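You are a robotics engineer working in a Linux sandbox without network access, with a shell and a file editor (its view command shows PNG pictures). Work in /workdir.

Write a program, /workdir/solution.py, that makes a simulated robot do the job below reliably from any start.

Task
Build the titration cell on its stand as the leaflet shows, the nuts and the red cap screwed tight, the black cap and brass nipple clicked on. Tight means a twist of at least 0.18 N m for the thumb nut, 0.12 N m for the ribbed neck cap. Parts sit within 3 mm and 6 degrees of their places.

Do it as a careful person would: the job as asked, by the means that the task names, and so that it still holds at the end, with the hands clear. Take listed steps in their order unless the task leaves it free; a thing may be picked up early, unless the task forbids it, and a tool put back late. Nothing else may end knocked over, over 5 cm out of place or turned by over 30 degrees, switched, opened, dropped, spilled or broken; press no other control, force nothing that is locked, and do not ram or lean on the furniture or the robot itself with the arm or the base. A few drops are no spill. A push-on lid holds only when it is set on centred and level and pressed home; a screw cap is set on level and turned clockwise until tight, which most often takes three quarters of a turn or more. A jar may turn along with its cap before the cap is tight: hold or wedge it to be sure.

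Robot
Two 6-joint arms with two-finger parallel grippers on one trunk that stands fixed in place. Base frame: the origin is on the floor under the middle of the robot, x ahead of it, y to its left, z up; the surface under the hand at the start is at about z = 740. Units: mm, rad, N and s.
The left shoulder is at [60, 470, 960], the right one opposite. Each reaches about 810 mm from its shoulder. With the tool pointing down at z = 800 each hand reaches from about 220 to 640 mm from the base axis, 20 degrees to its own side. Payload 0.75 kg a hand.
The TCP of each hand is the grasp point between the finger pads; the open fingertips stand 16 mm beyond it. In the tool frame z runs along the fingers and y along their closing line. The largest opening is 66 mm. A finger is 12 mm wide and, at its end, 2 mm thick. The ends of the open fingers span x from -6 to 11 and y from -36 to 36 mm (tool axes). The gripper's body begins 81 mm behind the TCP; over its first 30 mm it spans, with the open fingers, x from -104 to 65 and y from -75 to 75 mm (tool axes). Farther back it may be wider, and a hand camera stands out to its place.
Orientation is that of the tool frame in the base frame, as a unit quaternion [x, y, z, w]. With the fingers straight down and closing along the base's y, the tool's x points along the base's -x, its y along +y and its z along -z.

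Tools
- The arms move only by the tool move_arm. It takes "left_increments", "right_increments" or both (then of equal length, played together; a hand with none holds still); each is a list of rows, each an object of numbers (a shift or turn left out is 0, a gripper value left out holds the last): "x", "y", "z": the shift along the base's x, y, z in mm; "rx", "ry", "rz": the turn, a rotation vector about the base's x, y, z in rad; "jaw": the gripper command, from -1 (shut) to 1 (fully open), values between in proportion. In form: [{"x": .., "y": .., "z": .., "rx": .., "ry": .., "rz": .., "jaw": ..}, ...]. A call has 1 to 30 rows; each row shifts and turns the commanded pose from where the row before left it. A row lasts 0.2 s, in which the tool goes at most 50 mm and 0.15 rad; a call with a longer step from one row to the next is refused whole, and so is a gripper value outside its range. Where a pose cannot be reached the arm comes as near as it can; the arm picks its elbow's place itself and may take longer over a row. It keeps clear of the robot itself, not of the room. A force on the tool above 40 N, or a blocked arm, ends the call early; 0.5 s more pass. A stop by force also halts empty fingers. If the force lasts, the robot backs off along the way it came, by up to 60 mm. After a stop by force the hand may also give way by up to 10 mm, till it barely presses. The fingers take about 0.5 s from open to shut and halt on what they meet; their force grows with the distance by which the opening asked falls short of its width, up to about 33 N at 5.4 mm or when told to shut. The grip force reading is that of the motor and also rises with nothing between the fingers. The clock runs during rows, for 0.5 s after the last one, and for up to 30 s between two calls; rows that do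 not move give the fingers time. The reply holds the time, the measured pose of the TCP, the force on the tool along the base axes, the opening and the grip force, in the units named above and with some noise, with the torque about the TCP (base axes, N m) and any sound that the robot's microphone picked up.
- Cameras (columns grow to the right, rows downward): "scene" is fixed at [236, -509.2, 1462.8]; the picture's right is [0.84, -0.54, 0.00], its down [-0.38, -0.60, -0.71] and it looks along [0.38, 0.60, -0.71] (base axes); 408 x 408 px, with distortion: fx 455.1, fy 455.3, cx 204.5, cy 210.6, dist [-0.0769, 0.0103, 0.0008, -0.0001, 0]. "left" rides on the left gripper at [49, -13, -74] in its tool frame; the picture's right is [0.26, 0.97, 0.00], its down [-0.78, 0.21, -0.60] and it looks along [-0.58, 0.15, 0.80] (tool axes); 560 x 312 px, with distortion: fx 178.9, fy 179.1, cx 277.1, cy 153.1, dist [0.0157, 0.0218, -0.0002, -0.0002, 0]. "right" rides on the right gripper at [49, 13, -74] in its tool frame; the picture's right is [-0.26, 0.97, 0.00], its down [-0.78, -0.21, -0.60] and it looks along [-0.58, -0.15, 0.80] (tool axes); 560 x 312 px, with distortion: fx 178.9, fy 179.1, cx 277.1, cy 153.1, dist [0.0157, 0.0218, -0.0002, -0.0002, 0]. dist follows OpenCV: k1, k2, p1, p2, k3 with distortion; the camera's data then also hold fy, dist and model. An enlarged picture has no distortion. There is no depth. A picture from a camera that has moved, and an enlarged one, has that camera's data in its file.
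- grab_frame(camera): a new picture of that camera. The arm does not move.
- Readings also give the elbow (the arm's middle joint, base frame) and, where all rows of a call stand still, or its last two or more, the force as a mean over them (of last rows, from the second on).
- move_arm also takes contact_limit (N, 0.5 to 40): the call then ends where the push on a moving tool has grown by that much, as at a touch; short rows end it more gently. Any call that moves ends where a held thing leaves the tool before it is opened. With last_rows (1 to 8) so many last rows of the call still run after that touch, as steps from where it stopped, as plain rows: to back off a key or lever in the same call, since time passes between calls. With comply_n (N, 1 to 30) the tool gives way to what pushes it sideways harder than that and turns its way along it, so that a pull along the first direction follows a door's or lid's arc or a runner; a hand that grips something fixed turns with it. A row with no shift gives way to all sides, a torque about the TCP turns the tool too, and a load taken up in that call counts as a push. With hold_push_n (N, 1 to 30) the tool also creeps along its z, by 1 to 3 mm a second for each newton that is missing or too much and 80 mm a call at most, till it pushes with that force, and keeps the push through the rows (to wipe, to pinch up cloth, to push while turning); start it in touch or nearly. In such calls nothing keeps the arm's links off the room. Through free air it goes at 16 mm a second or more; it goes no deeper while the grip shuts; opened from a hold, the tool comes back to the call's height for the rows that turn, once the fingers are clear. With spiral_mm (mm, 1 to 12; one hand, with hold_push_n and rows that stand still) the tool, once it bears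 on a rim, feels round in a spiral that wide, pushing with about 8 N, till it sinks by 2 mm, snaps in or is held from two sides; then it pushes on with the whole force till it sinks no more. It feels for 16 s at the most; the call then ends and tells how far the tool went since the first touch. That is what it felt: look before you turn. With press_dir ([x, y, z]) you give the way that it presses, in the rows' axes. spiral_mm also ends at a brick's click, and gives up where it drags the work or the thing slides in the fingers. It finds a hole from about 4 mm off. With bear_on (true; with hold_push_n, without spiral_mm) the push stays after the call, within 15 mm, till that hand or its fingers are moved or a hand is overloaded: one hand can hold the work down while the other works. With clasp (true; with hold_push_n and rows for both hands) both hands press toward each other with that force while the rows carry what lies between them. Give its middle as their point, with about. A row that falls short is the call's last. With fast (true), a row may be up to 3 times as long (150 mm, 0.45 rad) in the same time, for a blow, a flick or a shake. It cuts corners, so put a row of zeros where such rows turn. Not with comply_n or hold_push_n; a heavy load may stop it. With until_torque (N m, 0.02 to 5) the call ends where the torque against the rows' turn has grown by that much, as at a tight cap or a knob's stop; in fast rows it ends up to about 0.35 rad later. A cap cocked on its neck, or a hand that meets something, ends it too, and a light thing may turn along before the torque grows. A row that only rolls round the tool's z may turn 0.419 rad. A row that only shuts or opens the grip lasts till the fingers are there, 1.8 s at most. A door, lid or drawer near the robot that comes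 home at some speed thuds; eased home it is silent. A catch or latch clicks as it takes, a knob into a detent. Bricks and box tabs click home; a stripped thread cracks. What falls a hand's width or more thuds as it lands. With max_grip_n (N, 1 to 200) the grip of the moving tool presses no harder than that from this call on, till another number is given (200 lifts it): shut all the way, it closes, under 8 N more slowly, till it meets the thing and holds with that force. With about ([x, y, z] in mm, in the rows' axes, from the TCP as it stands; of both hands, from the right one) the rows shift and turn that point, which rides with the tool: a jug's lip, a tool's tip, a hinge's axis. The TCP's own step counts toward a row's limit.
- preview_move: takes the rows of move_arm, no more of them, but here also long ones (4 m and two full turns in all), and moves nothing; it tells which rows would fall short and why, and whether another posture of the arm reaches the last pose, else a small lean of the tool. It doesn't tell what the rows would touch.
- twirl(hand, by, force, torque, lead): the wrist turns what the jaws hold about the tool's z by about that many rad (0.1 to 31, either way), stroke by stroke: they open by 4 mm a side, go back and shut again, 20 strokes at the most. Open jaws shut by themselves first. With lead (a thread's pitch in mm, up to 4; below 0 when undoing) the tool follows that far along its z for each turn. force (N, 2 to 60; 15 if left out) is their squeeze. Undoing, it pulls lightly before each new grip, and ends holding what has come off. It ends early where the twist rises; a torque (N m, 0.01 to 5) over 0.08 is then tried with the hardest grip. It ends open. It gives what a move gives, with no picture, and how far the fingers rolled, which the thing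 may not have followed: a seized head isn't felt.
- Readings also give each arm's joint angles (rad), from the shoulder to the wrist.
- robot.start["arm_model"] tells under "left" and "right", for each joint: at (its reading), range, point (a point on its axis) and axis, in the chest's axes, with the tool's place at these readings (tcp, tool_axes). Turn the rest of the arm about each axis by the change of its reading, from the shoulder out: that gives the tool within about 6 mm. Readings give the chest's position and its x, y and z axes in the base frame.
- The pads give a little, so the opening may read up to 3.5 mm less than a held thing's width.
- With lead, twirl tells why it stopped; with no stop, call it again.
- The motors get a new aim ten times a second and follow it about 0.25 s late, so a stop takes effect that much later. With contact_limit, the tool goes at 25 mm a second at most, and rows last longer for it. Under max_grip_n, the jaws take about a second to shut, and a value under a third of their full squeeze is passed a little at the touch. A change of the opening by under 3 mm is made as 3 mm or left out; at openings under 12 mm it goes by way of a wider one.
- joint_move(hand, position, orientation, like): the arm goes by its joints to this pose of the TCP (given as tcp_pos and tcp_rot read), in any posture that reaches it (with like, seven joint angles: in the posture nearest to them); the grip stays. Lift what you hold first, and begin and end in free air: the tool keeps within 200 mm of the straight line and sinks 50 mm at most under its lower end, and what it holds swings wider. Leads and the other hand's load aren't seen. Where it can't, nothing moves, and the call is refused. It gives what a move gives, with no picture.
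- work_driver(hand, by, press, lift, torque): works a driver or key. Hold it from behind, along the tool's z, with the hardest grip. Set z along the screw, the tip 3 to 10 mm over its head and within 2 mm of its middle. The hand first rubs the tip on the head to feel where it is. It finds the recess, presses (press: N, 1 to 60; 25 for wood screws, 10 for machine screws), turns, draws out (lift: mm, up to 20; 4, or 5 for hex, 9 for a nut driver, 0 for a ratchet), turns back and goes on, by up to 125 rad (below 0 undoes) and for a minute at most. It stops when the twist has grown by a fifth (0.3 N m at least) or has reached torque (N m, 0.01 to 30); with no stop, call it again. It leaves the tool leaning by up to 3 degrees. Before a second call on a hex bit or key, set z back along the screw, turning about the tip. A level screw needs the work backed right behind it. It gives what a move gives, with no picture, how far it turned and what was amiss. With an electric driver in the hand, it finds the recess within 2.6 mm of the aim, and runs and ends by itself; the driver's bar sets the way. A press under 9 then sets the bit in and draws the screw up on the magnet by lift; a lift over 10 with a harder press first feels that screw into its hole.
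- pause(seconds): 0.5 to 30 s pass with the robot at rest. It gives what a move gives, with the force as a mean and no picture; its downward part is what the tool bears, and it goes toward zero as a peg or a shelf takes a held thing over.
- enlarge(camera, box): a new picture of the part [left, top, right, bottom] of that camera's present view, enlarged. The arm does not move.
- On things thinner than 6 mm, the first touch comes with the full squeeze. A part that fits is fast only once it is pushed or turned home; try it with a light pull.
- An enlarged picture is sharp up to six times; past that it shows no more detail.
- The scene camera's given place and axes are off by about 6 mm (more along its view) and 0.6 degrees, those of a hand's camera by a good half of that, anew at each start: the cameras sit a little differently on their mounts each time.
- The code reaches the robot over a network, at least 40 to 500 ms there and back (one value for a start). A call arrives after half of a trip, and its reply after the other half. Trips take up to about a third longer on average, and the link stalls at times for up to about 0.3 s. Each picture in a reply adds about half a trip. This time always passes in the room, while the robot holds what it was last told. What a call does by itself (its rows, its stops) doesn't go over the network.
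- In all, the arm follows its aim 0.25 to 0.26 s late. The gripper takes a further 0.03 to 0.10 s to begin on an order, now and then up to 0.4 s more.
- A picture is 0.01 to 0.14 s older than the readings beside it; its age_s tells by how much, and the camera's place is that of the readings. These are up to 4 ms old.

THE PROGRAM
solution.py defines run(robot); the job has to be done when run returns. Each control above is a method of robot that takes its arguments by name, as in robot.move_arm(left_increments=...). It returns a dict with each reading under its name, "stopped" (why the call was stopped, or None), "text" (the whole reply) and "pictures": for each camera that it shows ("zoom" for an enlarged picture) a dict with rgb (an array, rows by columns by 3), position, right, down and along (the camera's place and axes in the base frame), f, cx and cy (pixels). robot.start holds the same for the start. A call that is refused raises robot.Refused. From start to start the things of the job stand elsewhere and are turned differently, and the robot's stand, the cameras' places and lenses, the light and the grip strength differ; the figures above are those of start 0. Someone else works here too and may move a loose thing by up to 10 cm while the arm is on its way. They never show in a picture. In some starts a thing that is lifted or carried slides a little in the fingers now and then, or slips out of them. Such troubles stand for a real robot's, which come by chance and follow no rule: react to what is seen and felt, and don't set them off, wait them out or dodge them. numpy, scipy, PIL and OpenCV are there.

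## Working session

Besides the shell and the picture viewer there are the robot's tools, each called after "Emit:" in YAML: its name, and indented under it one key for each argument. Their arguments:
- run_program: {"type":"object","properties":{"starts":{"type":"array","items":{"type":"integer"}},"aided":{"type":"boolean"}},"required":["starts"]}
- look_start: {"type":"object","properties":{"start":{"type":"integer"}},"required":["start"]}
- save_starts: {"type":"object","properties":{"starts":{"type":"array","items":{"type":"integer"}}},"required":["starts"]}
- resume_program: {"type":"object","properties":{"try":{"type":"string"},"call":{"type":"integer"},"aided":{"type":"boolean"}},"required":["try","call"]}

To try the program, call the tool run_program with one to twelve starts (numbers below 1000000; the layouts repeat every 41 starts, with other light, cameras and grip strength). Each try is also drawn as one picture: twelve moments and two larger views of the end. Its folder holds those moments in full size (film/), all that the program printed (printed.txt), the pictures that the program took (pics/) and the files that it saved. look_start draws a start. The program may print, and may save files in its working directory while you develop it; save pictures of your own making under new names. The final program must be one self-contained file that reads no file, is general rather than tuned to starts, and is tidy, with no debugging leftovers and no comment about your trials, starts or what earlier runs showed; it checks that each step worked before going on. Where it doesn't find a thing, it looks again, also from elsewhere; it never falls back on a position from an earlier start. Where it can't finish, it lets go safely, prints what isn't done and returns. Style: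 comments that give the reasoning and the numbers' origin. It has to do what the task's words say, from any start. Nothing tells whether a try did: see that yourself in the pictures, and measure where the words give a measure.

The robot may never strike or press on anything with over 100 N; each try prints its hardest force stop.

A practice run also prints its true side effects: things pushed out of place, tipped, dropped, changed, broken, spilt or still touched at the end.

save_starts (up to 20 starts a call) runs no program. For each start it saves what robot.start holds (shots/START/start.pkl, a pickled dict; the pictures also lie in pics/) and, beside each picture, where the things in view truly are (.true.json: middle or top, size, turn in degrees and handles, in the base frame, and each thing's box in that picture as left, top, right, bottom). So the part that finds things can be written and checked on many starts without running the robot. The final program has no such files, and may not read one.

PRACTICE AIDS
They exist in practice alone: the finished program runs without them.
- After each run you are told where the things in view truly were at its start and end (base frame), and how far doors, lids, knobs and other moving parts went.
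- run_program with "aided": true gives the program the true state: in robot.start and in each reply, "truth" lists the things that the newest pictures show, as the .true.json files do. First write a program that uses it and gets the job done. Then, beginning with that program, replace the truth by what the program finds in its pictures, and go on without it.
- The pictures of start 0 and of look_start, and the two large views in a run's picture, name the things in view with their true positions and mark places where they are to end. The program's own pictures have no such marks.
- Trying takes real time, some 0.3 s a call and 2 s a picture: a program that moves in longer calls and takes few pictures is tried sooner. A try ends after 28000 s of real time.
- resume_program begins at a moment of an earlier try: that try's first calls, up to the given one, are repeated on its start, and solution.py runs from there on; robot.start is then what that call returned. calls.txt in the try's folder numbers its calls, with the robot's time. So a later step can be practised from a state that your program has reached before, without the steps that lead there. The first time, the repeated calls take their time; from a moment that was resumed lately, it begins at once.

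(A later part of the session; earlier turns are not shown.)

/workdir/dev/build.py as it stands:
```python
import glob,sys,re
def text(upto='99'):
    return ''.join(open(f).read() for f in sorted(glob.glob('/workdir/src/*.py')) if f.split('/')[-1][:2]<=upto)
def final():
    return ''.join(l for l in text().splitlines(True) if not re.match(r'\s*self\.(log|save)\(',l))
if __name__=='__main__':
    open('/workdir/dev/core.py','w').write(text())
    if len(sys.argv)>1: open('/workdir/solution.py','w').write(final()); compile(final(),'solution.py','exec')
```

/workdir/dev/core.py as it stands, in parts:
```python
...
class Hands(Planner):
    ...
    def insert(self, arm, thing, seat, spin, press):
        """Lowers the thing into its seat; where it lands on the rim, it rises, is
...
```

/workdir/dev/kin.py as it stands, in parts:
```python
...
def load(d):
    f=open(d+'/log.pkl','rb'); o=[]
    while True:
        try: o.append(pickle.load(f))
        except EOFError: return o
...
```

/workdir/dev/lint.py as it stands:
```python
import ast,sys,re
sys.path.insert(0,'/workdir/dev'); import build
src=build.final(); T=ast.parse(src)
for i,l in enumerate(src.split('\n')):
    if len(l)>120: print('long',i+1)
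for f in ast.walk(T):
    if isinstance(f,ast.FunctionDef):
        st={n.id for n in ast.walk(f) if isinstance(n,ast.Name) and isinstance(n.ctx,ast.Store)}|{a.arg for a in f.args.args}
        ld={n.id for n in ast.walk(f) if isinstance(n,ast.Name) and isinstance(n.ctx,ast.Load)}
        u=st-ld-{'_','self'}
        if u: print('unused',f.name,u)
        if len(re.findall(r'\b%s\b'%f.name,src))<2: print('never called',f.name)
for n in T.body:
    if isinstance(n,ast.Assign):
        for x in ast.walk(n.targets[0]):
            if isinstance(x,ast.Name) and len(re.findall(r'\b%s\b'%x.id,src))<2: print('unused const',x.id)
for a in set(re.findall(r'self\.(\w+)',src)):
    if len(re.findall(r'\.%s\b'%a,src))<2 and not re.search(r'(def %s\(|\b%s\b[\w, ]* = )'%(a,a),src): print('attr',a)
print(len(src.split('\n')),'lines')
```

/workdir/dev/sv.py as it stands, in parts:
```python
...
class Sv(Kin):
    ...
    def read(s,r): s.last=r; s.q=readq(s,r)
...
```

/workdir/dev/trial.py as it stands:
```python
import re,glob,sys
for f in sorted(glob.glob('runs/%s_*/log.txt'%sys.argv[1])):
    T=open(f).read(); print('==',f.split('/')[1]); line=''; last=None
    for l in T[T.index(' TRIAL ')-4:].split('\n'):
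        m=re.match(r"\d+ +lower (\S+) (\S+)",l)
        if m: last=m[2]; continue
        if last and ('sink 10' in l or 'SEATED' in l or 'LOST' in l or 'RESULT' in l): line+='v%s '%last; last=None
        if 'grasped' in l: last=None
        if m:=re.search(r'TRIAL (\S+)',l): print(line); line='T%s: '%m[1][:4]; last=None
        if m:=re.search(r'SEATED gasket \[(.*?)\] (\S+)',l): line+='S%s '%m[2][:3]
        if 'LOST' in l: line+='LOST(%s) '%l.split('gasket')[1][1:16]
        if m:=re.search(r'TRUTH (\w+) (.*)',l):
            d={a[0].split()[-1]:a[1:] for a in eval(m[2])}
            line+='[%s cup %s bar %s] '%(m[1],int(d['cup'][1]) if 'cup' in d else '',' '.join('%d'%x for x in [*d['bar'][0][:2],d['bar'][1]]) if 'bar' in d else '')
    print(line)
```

Emit:
run_program:
  starts: [2024,248,1004,227,93,94]
  aided: true

```text
start 2024: the program ran to its end; ended at 969 s after 648 calls; force stops 0; side effects: none; picture: runs/120_start2024/film.png
truly, at the start (base frame, mm): cell stand middle [441.0, 78.0, 813.0], turned -87.0 degrees; cell cup middle [631.0, 237.0, 777.0], turned -86.0 degrees; cell gasket middle [389.0, 232.0, 745.0], turned -93.0 degrees; cell head middle [396.0, 368.0, 754.0], turned -98.0 degrees; spacer middle [383.0, -81.0, 784.0], turned -70.0 degrees; spacer middle [402.0, -133.0, 784.0], turned -70.0 degrees; small stir bar middle [421.0, -184.0, 756.0], turned -70.0 degrees; joint sleeve middle [331.0, -101.0, 754.0], turned -70.0 degrees; joint sleeve middle [351.0, -152.0, 754.0], turned -70.0 degrees; joint sleeve middle [370.0, -204.0, 754.0], turned -70.0 degrees; septum plug middle [389.0, -255.0, 751.0], turned -70.0 degrees; generator electrode middle [610.0, -72.0, 806.0], turned -70.0 degrees; indicator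 electrode middle [645.0, -165.0, 810.0], turned -70.0 degrees; gas inlet middle [593.0, -25.0, 807.0], turned -70.0 degrees; bead tube middle [627.0, -119.0, 848.0], turned -70.0 degrees; vent stopper middle [441.0, -236.0, 754.0], turned -70.0 degrees
truly, at the end (base frame, mm): cell stand middle [398.0, 96.0, 813.0], turned -94.0 degrees; cell cup middle [399.0, 96.0, 817.0], turned -152.0 degrees; cell gasket middle [398.0, 96.0, 854.0], turned -17.0 degrees; cell head middle [396.0, 368.0, 754.0], turned -98.0 degrees; spacer middle [402.0, 150.0, 820.0], turned -53.0 degrees; spacer middle [395.0, 41.0, 820.0], turned -99.0 degrees; small stir bar middle [397.0, 95.0, 788.0], turned -5.0 degrees; joint sleeve middle [332.0, -100.0, 754.0], turned -69.0 degrees; joint sleeve middle [351.0, -152.0, 754.0], turned -69.0 degrees; joint sleeve middle [370.0, -203.0, 754.0], turned -69.0 degrees; septum plug middle [390.0, -255.0, 751.0], turned -69.0 degrees; generator electrode middle [610.0, -72.0, 806.0], turned -70.0 degrees; indicator electrode middle [645.0, -165.0, 810.0], turned -70.0 degrees; gas inlet middle [593.0, -25.0, 807.0], turned -70.0 degrees; bead tube middle [627.0, -119.0, 848.0], turned -70.0 degrees; vent stopper middle [441.0, -236.0, 754.0], turned -69.0 degrees
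stopped after stir bar

start 248: the program ran to its end; ended at 955 s after 709 calls; force stops 0; side effects: none; picture: runs/120_start248/film.png
truly, at the start (base frame, mm): cell stand middle [524.0, 77.0, 813.0], turned -78.0 degrees; cell cup middle [625.0, 241.0, 777.0], turned -68.0 degrees; cell gasket middle [369.0, 151.0, 745.0], turned -77.0 degrees; cell head middle [458.0, 390.0, 754.0], turned -64.0 degrees; spacer middle [443.0, -90.0, 784.0], turned -63.0 degrees; spacer middle [468.0, -139.0, 784.0], turned -63.0 degrees; small stir bar middle [493.0, -188.0, 756.0], turned -63.0 degrees; joint sleeve middle [394.0, -115.0, 754.0], turned -63.0 degrees; joint sleeve middle [419.0, -164.0, 754.0], turned -63.0 degrees; joint sleeve middle [444.0, -213.0, 754.0], turned -63.0 degrees; septum plug middle [469.0, -262.0, 751.0], turned -63.0 degrees; generator electrode middle [638.0, -130.0, 806.0], turned -75.0 degrees; indicator electrode middle [663.0, -227.0, 810.0], turned -75.0 degrees; gas inlet middle [626.0, -82.0, 807.0], turned -75.0 degrees; bead tube middle [651.0, -179.0, 848.0], turned -75.0 degrees; vent stopper middle [518.0, -237.0, 754.0], turned -63.0 degrees
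truly, at the end (base frame, mm): cell stand middle [399.0, 107.0, 813.0], turned -81.0 degrees; cell cup middle [400.0, 107.0, 817.0], turned -122.0 degrees; cell gasket middle [400.0, 106.0, 854.0], turned 121.0 degrees; cell head middle [458.0, 390.0, 754.0], turned -64.0 degrees; spacer middle [391.0, 161.0, 820.0], turned -12.0 degrees; spacer middle [409.0, 53.0, 820.0], turned -21.0 degrees; small stir bar middle [400.0, 108.0, 788.0], turned -168.0 degrees; joint sleeve middle [394.0, -116.0, 754.0], turned -63.0 degrees; septum plug middle [469.0, -263.0, 751.0], turned -63.0 degrees; generator electrode middle [638.0, -130.0, 806.0], turned -75.0 degrees; indicator electrode middle [663.0, -227.0, 810.0], turned -75.0 degrees; gas inlet middle [626.0, -82.0, 807.0], turned -75.0 degrees; bead tube middle [651.0, -179.0, 848.0], turned -75.0 degrees; thumb nut middle [555.0, 349.0, 748.0], turned -71.0 degrees; thumb nut middle [583.0, 401.0, 748.0], turned -72.0 degrees; ribbed neck cap middle [686.0, 371.0, 750.0], turned -118.0 degrees
stopped after stir bar

start 1004: the program ran to its end; ended at 613 s after 379 calls; force stops 0; side effects: tc cup is still touched; tc gasket is still touched; picture: runs/120_start1004/film.png
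truly, at the start (base frame, mm): cell stand middle [463.0, 87.0, 813.0], turned -66.0 degrees; cell cup middle [619.0, 177.0, 777.0], turned -116.0 degrees; cell gasket middle [426.0, 238.0, 745.0], turned -90.0 degrees; cell head middle [431.0, 405.0, 754.0], turned -102.0 degrees; spacer middle [546.0, -122.0, 784.0], turned -116.0 degrees; spacer middle [522.0, -171.0, 784.0], turned -116.0 degrees; small stir bar middle [498.0, -220.0, 756.0], turned -116.0 degrees; joint sleeve middle [497.0, -97.0, 754.0], turned -116.0 degrees; joint sleeve middle [473.0, -147.0, 754.0], turned -116.0 degrees; joint sleeve middle [448.0, -196.0, 754.0], turned -116.0 degrees; septum plug middle [424.0, -245.0, 751.0], turned -116.0 degrees; generator electrode middle [659.0, -161.0, 806.0], turned -98.0 degrees; indicator electrode middle [644.0, -260.0, 810.0], turned -98.0 degrees; gas inlet middle [666.0, -111.0, 807.0], turned -98.0 degrees; bead tube middle [652.0, -210.0, 848.0], turned -98.0 degrees; vent stopper middle [473.0, -270.0, 754.0], turned -116.0 degrees
truly, at the end (base frame, mm): cell stand middle [360.0, -10.0, 813.0], turned -63.0 degrees; cell cup middle [358.0, -8.0, 850.0], turned 169.0 degrees; cell gasket middle [358.0, -9.0, 888.0], turned -151.0 degrees; cell head middle [431.0, 405.0, 754.0], turned -102.0 degrees; spacer middle [335.0, 39.0, 820.0], turned -90.0 degrees; spacer middle [385.0, -58.0, 820.0], turned -97.0 degrees; small stir bar middle [358.0, -11.0, 821.0], turned 24.0 degrees; joint sleeve middle [496.0, -98.0, 754.0], turned -116.0 degrees; joint sleeve middle [472.0, -147.0, 754.0], turned -116.0 degrees; joint sleeve middle [448.0, -196.0, 754.0], turned -116.0 degrees; septum plug middle [424.0, -246.0, 751.0], turned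 -116.0 degrees; generator electrode middle [659.0, -161.0, 806.0], turned -98.0 degrees; indicator electrode middle [644.0, -260.0, 810.0], turned -98.0 degrees; gas inlet middle [666.0, -111.0, 807.0], turned -98.0 degrees; bead tube middle [652.0, -210.0, 848.0], turned -98.0 degrees; vent stopper middle [473.0, -270.0, 754.0], turned -116.0 degrees
stopped after stir bar
cup lifted 0

start 227: the program ran to its end; ended at 874 s after 558 calls; force stops 0; side effects: none; picture: runs/120_start227/film.png
truly, at the start (base frame, mm): cell stand middle [449.0, 61.0, 813.0], turned -95.0 degrees; cell cup middle [640.0, 166.0, 777.0], turned -98.0 degrees; cell gasket middle [417.0, 233.0, 745.0], turned -58.0 degrees; cell head middle [439.0, 380.0, 754.0], turned -108.0 degrees; spacer middle [499.0, -70.0, 784.0], turned -76.0 degrees; spacer middle [512.0, -123.0, 784.0], turned -76.0 degrees; small stir bar middle [525.0, -177.0, 756.0], turned -76.0 degrees; joint sleeve middle [446.0, -83.0, 754.0], turned -76.0 degrees; joint sleeve middle [459.0, -136.0, 754.0], turned -76.0 degrees; joint sleeve middle [472.0, -190.0, 754.0], turned -76.0 degrees; septum plug middle [485.0, -243.0, 751.0], turned -76.0 degrees; generator electrode middle [638.0, -58.0, 806.0], turned -74.0 degrees; indicator electrode middle [665.0, -155.0, 810.0], turned -74.0 degrees; gas inlet middle [624.0, -10.0, 807.0], turned -74.0 degrees; bead tube middle [651.0, -107.0, 848.0], turned -74.0 degrees; vent stopper middle [538.0, -230.0, 754.0], turned -76.0 degrees
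truly, at the end (base frame, mm): cell stand middle [412.0, 93.0, 813.0], turned -109.0 degrees; cell cup middle [412.0, 93.0, 817.0], turned -92.0 degrees; cell gasket middle [417.0, 112.0, 871.0], turned 24.0 degrees; cell head middle [439.0, 380.0, 754.0], turned -108.0 degrees; spacer middle [430.0, 145.0, 820.0], turned -106.0 degrees; spacer middle [395.0, 41.0, 820.0], turned -81.0 degrees; joint sleeve middle [445.0, -83.0, 754.0], turned -76.0 degrees; joint sleeve middle [458.0, -137.0, 754.0], turned -76.0 degrees; joint sleeve middle [471.0, -190.0, 754.0], turned -76.0 degrees; septum plug middle [484.0, -244.0, 751.0], turned -76.0 degrees; generator electrode middle [638.0, -58.0, 806.0], turned -74.0 degrees; indicator electrode middle [665.0, -155.0, 810.0], turned -74.0 degrees; gas inlet middle [624.0, -10.0, 807.0], turned -74.0 degrees; bead tube middle [651.0, -107.0, 848.0], turned -74.0 degrees; vent stopper middle [537.0, -231.0, 754.0], turned -76.0 degrees; thumb nut middle [604.0, 349.0, 748.0], turned -80.0 degrees
stopped after stir bar
FAILED Trouble('the gasket is nowhere to be seen')

start 93: the program ran to its end; ended at 890 s after 670 calls; force stops 0; side effects: none; picture: runs/120_start93/film.png
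truly, at the start (base frame, mm): cell stand middle [497.0, 56.0, 813.0], turned -99.0 degrees; cell cup middle [644.0, 266.0, 777.0], turned -92.0 degrees; cell gasket middle [504.0, 211.0, 745.0], turned -91.0 degrees; cell head middle [350.0, 315.0, 754.0], turned -84.0 degrees; spacer middle [428.0, -89.0, 784.0], turned -64.0 degrees; spacer middle [452.0, -139.0, 784.0], turned -64.0 degrees; small stir bar middle [477.0, -188.0, 756.0], turned -64.0 degrees; joint sleeve middle [379.0, -114.0, 754.0], turned -64.0 degrees; joint sleeve middle [403.0, -163.0, 754.0], turned -64.0 degrees; joint sleeve middle [427.0, -212.0, 754.0], turned -64.0 degrees; septum plug middle [452.0, -262.0, 751.0], turned -64.0 degrees; generator electrode middle [659.0, -172.0, 806.0], turned -96.0 degrees; indicator electrode middle [649.0, -271.0, 810.0], turned -96.0 degrees; gas inlet middle [664.0, -122.0, 807.0], turned -96.0 degrees; bead tube middle [654.0, -222.0, 848.0], turned -96.0 degrees; vent stopper middle [501.0, -237.0, 754.0], turned -64.0 degrees
truly, at the end (base frame, mm): cell stand middle [407.0, 93.0, 813.0], turned -99.0 degrees; cell cup middle [407.0, 93.0, 817.0], turned -80.0 degrees; cell gasket middle [407.0, 92.0, 854.0], turned -79.0 degrees; cell head middle [350.0, 315.0, 754.0], turned -84.0 degrees; spacer middle [416.0, 147.0, 820.0], turned -12.0 degrees; spacer middle [398.0, 39.0, 820.0], turned -36.0 degrees; small stir bar middle [408.0, 92.0, 788.0], turned -7.0 degrees; joint sleeve middle [379.0, -114.0, 754.0], turned -64.0 degrees; joint sleeve middle [403.0, -163.0, 754.0], turned -64.0 degrees; joint sleeve middle [427.0, -212.0, 754.0], turned -64.0 degrees; septum plug middle [452.0, -262.0, 751.0], turned -64.0 degrees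; generator electrode middle [659.0, -172.0, 806.0], turned -96.0 degrees; indicator electrode middle [649.0, -271.0, 810.0], turned -96.0 degrees; gas inlet middle [664.0, -122.0, 807.0], turned -96.0 degrees; bead tube middle [654.0, -222.0, 848.0], turned -96.0 degrees; vent stopper middle [501.0, -237.0, 754.0], turned -64.0 degrees
stopped after stir bar

start 94: the program ran to its end; ended at 1027 s after 695 calls; force stops 0; side effects: none; picture: runs/120_start94/film.png
truly, at the start (base frame, mm): cell stand middle [527.0, 90.0, 813.0], turned -96.0 degrees; cell cup middle [665.0, 119.0, 777.0], turned -78.0 degrees; cell gasket middle [374.0, 184.0, 745.0], turned -88.0 degrees; cell head middle [403.0, 375.0, 754.0], turned -64.0 degrees; spacer middle [479.0, -100.0, 784.0], turned -67.0 degrees; spacer middle [500.0, -150.0, 784.0], turned -67.0 degrees; small stir bar middle [522.0, -201.0, 756.0], turned -67.0 degrees; joint sleeve middle [428.0, -121.0, 754.0], turned -67.0 degrees; joint sleeve middle [450.0, -172.0, 754.0], turned -67.0 degrees; joint sleeve middle [471.0, -223.0, 754.0], turned -67.0 degrees; septum plug middle [492.0, -273.0, 751.0], turned -67.0 degrees; generator electrode middle [663.0, -113.0, 806.0], turned -90.0 degrees; indicator electrode middle [664.0, -213.0, 810.0], turned -90.0 degrees; gas inlet middle [663.0, -63.0, 807.0], turned -90.0 degrees; bead tube middle [664.0, -163.0, 848.0], turned -90.0 degrees; vent stopper middle [543.0, -252.0, 754.0], turned -67.0 degrees
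truly, at the end (base frame, mm): cell stand middle [384.0, 27.0, 813.0], turned -104.0 degrees; cell cup middle [385.0, 28.0, 817.0], turned -128.0 degrees; cell gasket middle [385.0, 27.0, 854.0], turned -83.0 degrees; cell head middle [403.0, 375.0, 754.0], turned -64.0 degrees; spacer middle [397.0, 81.0, 820.0], turned -12.0 degrees; spacer middle [371.0, -25.0, 820.0], turned -49.0 degrees; small stir bar middle [388.0, 28.0, 788.0], turned 160.0 degrees; joint sleeve middle [428.0, -121.0, 754.0], turned -67.0 degrees; joint sleeve middle [449.0, -172.0, 754.0], turned -67.0 degrees; joint sleeve middle [471.0, -223.0, 754.0], turned -67.0 degrees; septum plug middle [492.0, -273.0, 751.0], turned -67.0 degrees; generator electrode middle [663.0, -113.0, 806.0], turned -90.0 degrees; indicator electrode middle [664.0, -213.0, 810.0], turned -90.0 degrees; gas inlet middle [663.0, -63.0, 807.0], turned -90.0 degrees; bead tube middle [664.0, -163.0, 848.0], turned -90.0 degrees; vent stopper middle [543.0, -252.0, 754.0], turned -67.0 degrees
stopped after stir bar
```

```bash
cd /workdir; cp /tmp/final_110.py solution.py; python3 dev/trial.py 120 | grep -v '^$' | cut -c1-230
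```

```text
== 120_start1004
T-1.8: v0.3 S6.5 [bad cup 171 bar 359 -13 27] S6.5 v2.6 S3.9 S3.9 v5.3 v3.6 S0.0 [done cup 170 bar 359 -13 26] [lifted cup 169 bar 358 -11 24] 
== 120_start2024
T-1.8: v3.4 S5.1 [bad cup -150 bar 397 95 -2] S5.1 v2.8 S0.0 [done cup -150 bar 397 94 -3] [lifted cup -150 bar 397 95 -2] 
T2.50: v5.4 S6.3 [bad cup -150 bar 398 95 -3] S6.3 v4.2 v3.7 S4.0 S4.0 v0.0 S0.0 [done cup -149 bar 398 95 -1] [lifted cup -150 bar 396 94 -3] 
T-1.8: v0.2 S0.0 [bad cup -151 bar 396 94 -3] S0.0 [done cup -151 bar 396 94 -3] [lifted cup -150 bar 397 94 -2] 
T-1.8: v1.8 S0.0 [bad cup -152 bar 396 94 -5] S0.0 [done cup -152 bar 396 94 -5] [lifted cup -152 bar 396 94 -5] 
T1.00: v4.9 v2.6 S0.0 [done cup -152 bar 397 95 -5] 
== 120_start227
T-1.8: v0.9 S4.2 [bad cup -91 bar 417 101 -13] S4.2 v0.3 S0.1 [done cup -90 bar 417 102 -12] [lifted cup -91 bar 417 102 -13] 
T2.50: v5.3 S5.5 [bad cup -90 bar 417 102 -13] S5.5 v0.5 S0.1 [done cup -92 bar 418 102 -14] [lifted cup -92 bar 417 102 -14] LOST(it slipped out ) 
== 120_start248
T-1.8: v0.7 S6.4 [bad cup -128 bar 399 106 -171] S6.4 v-0.5 S3.7 S3.7 v0.5 S0.0 [done cup -126 bar 399 106 -171] [lifted cup -126 bar 399 106 -171] 
T2.50: v4.6 S0.0 [bad cup -125 bar 399 107 -170] S0.0 [done cup -125 bar 399 107 -170] [lifted cup -127 bar 400 107 -171] 
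T-1.8: v1.6 S4.5 [bad cup -127 bar 399 107 -172] S4.5 v0.5 S0.1 [done cup -127 bar 399 106 -172] [lifted cup -126 bar 400 106 -171] 
T-1.8: v2.5 S5.2 [bad cup -126 bar 400 107 -171] S5.2 v-0.2 S0.1 [done cup -126 bar 400 107 -172] [lifted cup -125 bar 400 107 -171] 
T1.00: v1.2 S0.0 [done cup -122 bar 400 108 -168] 
== 120_start93
T-1.8: v1.7 S3.9 [bad cup -82 bar 409 93 -10] S3.9 v0.1 S0.0 [done cup -82 bar 409 93 -9] [lifted cup -82 bar 408 93 -9] 
T2.50: v5.1 S3.7 [bad cup -82 bar 409 93 -9] S3.7 v1.2 S0.0 [done cup -82 bar 408 92 -9] [lifted cup -82 bar 408 93 -9] 
T-1.8: v3.6 S3.8 [bad cup -80 bar 408 93 -7] S3.8 v0.2 S0.0 [done cup -79 bar 408 92 -7] [lifted cup -78 bar 408 92 -6] 
T-1.8: v2.7 S6.0 [bad cup -80 bar 409 92 -8] S6.0 v1.1 S0.1 [done cup -81 bar 409 92 -8] [lifted cup -80 bar 408 93 -7] 
T1.00: v3.7 S0.1 [done cup -80 bar 408 92 -7] 
== 120_start94
T-1.8: v3.0 S6.2 [bad cup -127 bar 387 27 162] S6.2 v1.3 S0.1 [done cup -126 bar 387 28 163] [lifted cup -126 bar 387 28 163] 
T2.50: v5.0 S2.5 [bad cup -126 bar 387 28 163] S0.0 [done cup -126 bar 387 28 163] [lifted cup -127 bar 387 28 163] 
T-1.8: v2.0 S4.1 [bad cup -126 bar 387 28 163] S4.1 v4.6 v4.1 S0.0 [done cup -126 bar 388 28 163] [lifted cup -127 bar 387 29 163] 
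T-1.8: v4.0 S5.6 [bad cup -127 bar 387 28 162] S5.6 v1.2 S0.0 [done cup -130 bar 386 27 159] [lifted cup -129 bar 386 28 160] 
T1.00: v3.2 S0.0 [done cup -128 bar 388 28 160] 
```

```bash
cd /workdir; python3 dev/build.py x; python3 dev/lint.py; diff /tmp/final_110.py solution.py; cp solution.py /tmp/final_121.py
```

```text
2285 lines
272c272
<         return [[*self.at, middle] - R @ [3.5, y, 16 - past] for y in {self.wall, -self.wall}]
---
>         return [np.r_[self.at - y * unit(R[:2, 1]), middle] - R @ [3.5, 0, 16 - past] for y in {self.wall, -self.wall}]
1134c1134,1135
<     play: by how much the fingers open there."""
---
>     play: by how much the fingers open there.  past: how far beyond it, as seen from
>     the hand, a first try is aimed, which has to get 3 mm deeper than the others."""
1136c1137
<     def __init__(self, base, at, entry, R=np.eye(3), keyed=False, play=8.0):
---
>     def __init__(self, base, at, entry, R=np.eye(3), keyed=False, play=8.0, past=0.0):
1138c1139
<         self.keyed, self.play = keyed, play
---
>         self.keyed, self.play, self.past = keyed, play, past
1594a1596,1598
>                 if grip.wall and thing.parent:
>                     # A ring that sits cocked is taken at its high side, lest the tips pinch what bears it.
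>                     ease -= grip.wall * norm(axis[:2]) - pose[1][2, :2] @ place[:2]
1751,1753c1755,1757
<         local = np.r_[grip.at, grip.band[0] + 4]
<         held, R = thing.p + thing.R @ local, swing(thing.R[:, 2], unit(thing.R[:, 2] * [1, 0, 1])) @ thing.R
<         held[1] = np.sign(held[1]) * grip.wall
---
>         local = np.r_[grip.at - np.sign(thing.p[1]) * grip.wall * unit(thing.R[1, :2]), grip.band[0] + 4]
>         held = (thing.p + thing.R @ local) * [1, 0, 1]
>         R = swing(thing.R[:, 2], unit(thing.R[:, 2] * [1, 0, 1])) @ thing.R
1820,1823c1824,1830
<         for attempt in range(14):
<             # The tries go round by the golden angle, so that none is like an earlier one. Every
<             # other one starts nearer to the hand, as a tilted hand yields outward when it touches.
<             aside = 0.7 * (attempt > 1) * rz(2.4 * attempt)[:, 0] - attempt % 2 * arm.pose()[1][:, 2] * [2, 2, 0]
---
>         (hand, R), within = arm.pose(), seat.entry - self.WITHIN
>         # The tries go round by the golden angle, so that none is like an earlier one. Every
>         # other one starts nearer to the hand, as a tilted hand yields outward when it touches.
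>         tries = [(0.7 * (k > 1) * rz(2.4 * k)[:, 0] - k % 2 * R[:, 2] * [2, 2, 0], within) for k in range(14)]
>         if seat.past:
>             tries.insert(0, (seat.past * unit((thing.pose()[0] - hand) * [1, 1, 0]), within - 3))
>         for aside, deep in tries:
1825c1832
<             if above < seat.entry - self.WITHIN:
---
>             if above < deep:
2222,2224c2229,2232
<         # A fingertip may land on the cup's rim as early as the gasket's skirt (6 deep) would. The
<         # skirt has 2 mm of play, so any landing counts as within, and the look afterwards decides.
<         yield self.seal, "gasket", Seat(cup, (0, 0, 75), 6 + 1 + self.WITHIN), bed
---
>         # Where the far side of the gasket's skirt (6 deep) meets the rim it yields unfelt, while the near
>         # side stops the hand; so the first try errs to where a miss is felt. After that any landing
>         # counts as within, as a fingertip may meet the rim just as early, and the look afterwards decides.
>         yield self.seal, "gasket", Seat(cup, (0, 0, 75), 6 + 1 + self.WITHIN, past=1), bed
```

```bash
cd /workdir; cat > dev/predrop.py <<'EOF'
import re,glob,sys,numpy as np
sys.path.insert(0,'dev')
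from kin import load,Rot
for f in sorted(sum([glob.glob('runs/%s_*/log.txt'%a) for a in sys.argv[1:]],[])):
    run=f.split('/')[1]; T=open(f).read(); C={c[0]:c for c in load('runs/'+run)}
    n=int(re.findall(r'(\d+) bar at ',T)[-1])
    def get(k,name):
        return next((t for t in C[k][3].get('truth',[]) if t['name']==name),None)
    s='left' if 'left_increments' in C[n][2] else 'right'; r=C[n][3]
    R=Rot.from_quat(r[s+'_tcp_rot']).as_matrix(); tilt=np.degrees(np.arccos(-R[2,2]))
    b=get(n,'small stir bar'); end=int(re.findall(r'(\d+) SEATED bar',T)[0]); e=get(end,'small stir bar'); cup=get(end,'cell cup'); st=get(end,'cell stand')
    if not(b and e and cup and st): print(run,'no truth',bool(b),bool(e)); continue
    a=np.radians(st['yaw']); M=np.array([[np.cos(a),np.sin(a)],[-np.sin(a),np.cos(a)]])
    print(run,s,'hand tilt %2.0f gap %.1f'%(tilt,r[s+'_finger_gap']),'before',(M@(np.array(b['centre'])-cup['centre'])[:2]).round(1),b['centre'][2],'pitch',b['tilt'],'after',(M@(np.array(e['centre'])-cup['centre'])[:2]).round(1),'yaw',(e['yaw']-st['yaw'])%180-90,re.findall(r'SEATED bar (.*)',T)[0])
EOF
python3 dev/predrop.py 118 119 120
```

```text
118_start1004 right hand tilt  3 gap 7.1 before [-1.4 -0.3] 822.0 pitch 90 after [-0.5 -0.8] yaw 1.0 True [-0.9 -0.8  0. ] -0.27
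118_start135 left hand tilt  3 gap 7.1 before [-0.6 -1.3] 823.0 pitch 90 after [-0.6 -1.3] yaw 0.0 True [-1.2 -0.5  0. ] -0.08
118_start178 left hand tilt  3 gap 7.0 before [-0.1  2.2] 824.0 pitch 90 after [-0.5  0.9] yaw 0.0 True [-0.5  0.5  0. ] 0.08
118_start2024 left hand tilt  1 gap 7.0 before [ 2.  -0.9] 821.0 pitch 90 after [ 2.  -0.9] yaw 0.0 True [ 2.9 -0.3  0. ] 0.47
118_start227 left hand tilt  2 gap 7.0 before [1.  0.3] 823.0 pitch 90 after [4.1 0.2] yaw 0.0 True [3.8 0.2 0. ] -0.51
118_start248 left hand tilt  2 gap 7.3 before [-0.8  1.2] 823.0 pitch 90 after [0.2 1. ] yaw 0.0 True [-0.8  0.   0. ] 1.49
118_start93 left hand tilt  1 gap 7.1 before [-0.2  1. ] 824.0 pitch 90 after [0. 0.] yaw 1.0 True [-0.6  0.1 -0. ] -0.46
118_start98 left hand tilt  3 gap 7.0 before [-2.5  1.3] 821.0 pitch 90 after [-3.2  0. ] yaw 0.0 True [-2.9  0.1  0. ] -0.15
119_start1004 right hand tilt  3 gap 7.1 before [ 1.7 -1.1] 822.0 pitch 90 after [ 1.2 -1.9] yaw -2.0 True [ 0.8 -1.9  0. ] 2.80
119_start2024 left hand tilt  0 gap 7.0 before [0. 0.] 822.0 pitch 90 after [ 0.1 -1. ] yaw -1.0 True [0.1 0.1 0. ] -0.40
119_start227 left hand tilt  2 gap 7.0 before [1.  0.3] 824.0 pitch 90 after [1.9 0.6] yaw 0.0 True [1.8 0.5 0. ] 0.13
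119_start248 left hand tilt  2 gap 7.3 before [-1.   0.2] 823.0 pitch 91 after [-2.   0.3] yaw 0.0 True [-1.2 -0.2 -0. ] -1.64
119_start93 left hand tilt  1 gap 7.1 before [-2.1  0.6] 823.0 pitch 90 after [-1.2  0.8] yaw 0.0 True [-0.4  0.3  0. ] -0.90
119_start94 left hand tilt  4 gap 7.0 before [-0.9 -0.4] 825.0 pitch 90 after [-0.9 -0.4] yaw 0.0 True [-1.4  0.1  0. ] 0.00
120_start1004 right hand tilt  3 gap 7.1 before [ 2.7 -1.4] 823.0 pitch 90 after [ 3.6 -1.8] yaw -1.0 True [ 2.7 -1.4  0. ] 1.36
120_start2024 left hand tilt  0 gap 7.0 before [1.  0.1] 823.0 pitch 90 after [ 1.1 -0.9] yaw 1.0 True [ 1.2 -0.3  0. ] 0.81
120_start227 left hand tilt  2 gap 7.0 before [ 0.3 -0.9] 823.0 pitch 90 after [-10.1   1.8] yaw 4.0 True [-10.2   1.9   0. ] 4.29
120_start248 left hand tilt  2 gap 7.3 before [0. 0.] 823.0 pitch 90 after [0. 0.] yaw 0.0 True [-0.4 -0.4 -0. ] 1.56
120_start93 left hand tilt  1 gap 7.1 before [-1.3  1.8] 823.0 pitch 90 after [-0.3  2. ] yaw 0.0 True [-0.5  1.4 -0. ] 0.56
120_start94 left hand tilt  4 gap 7.0 before [-1.2  0.7] 823.0 pitch 90 after [-0.2  1. ] yaw -2.0 True [-0.7  1.4  0. ] -2.84
```

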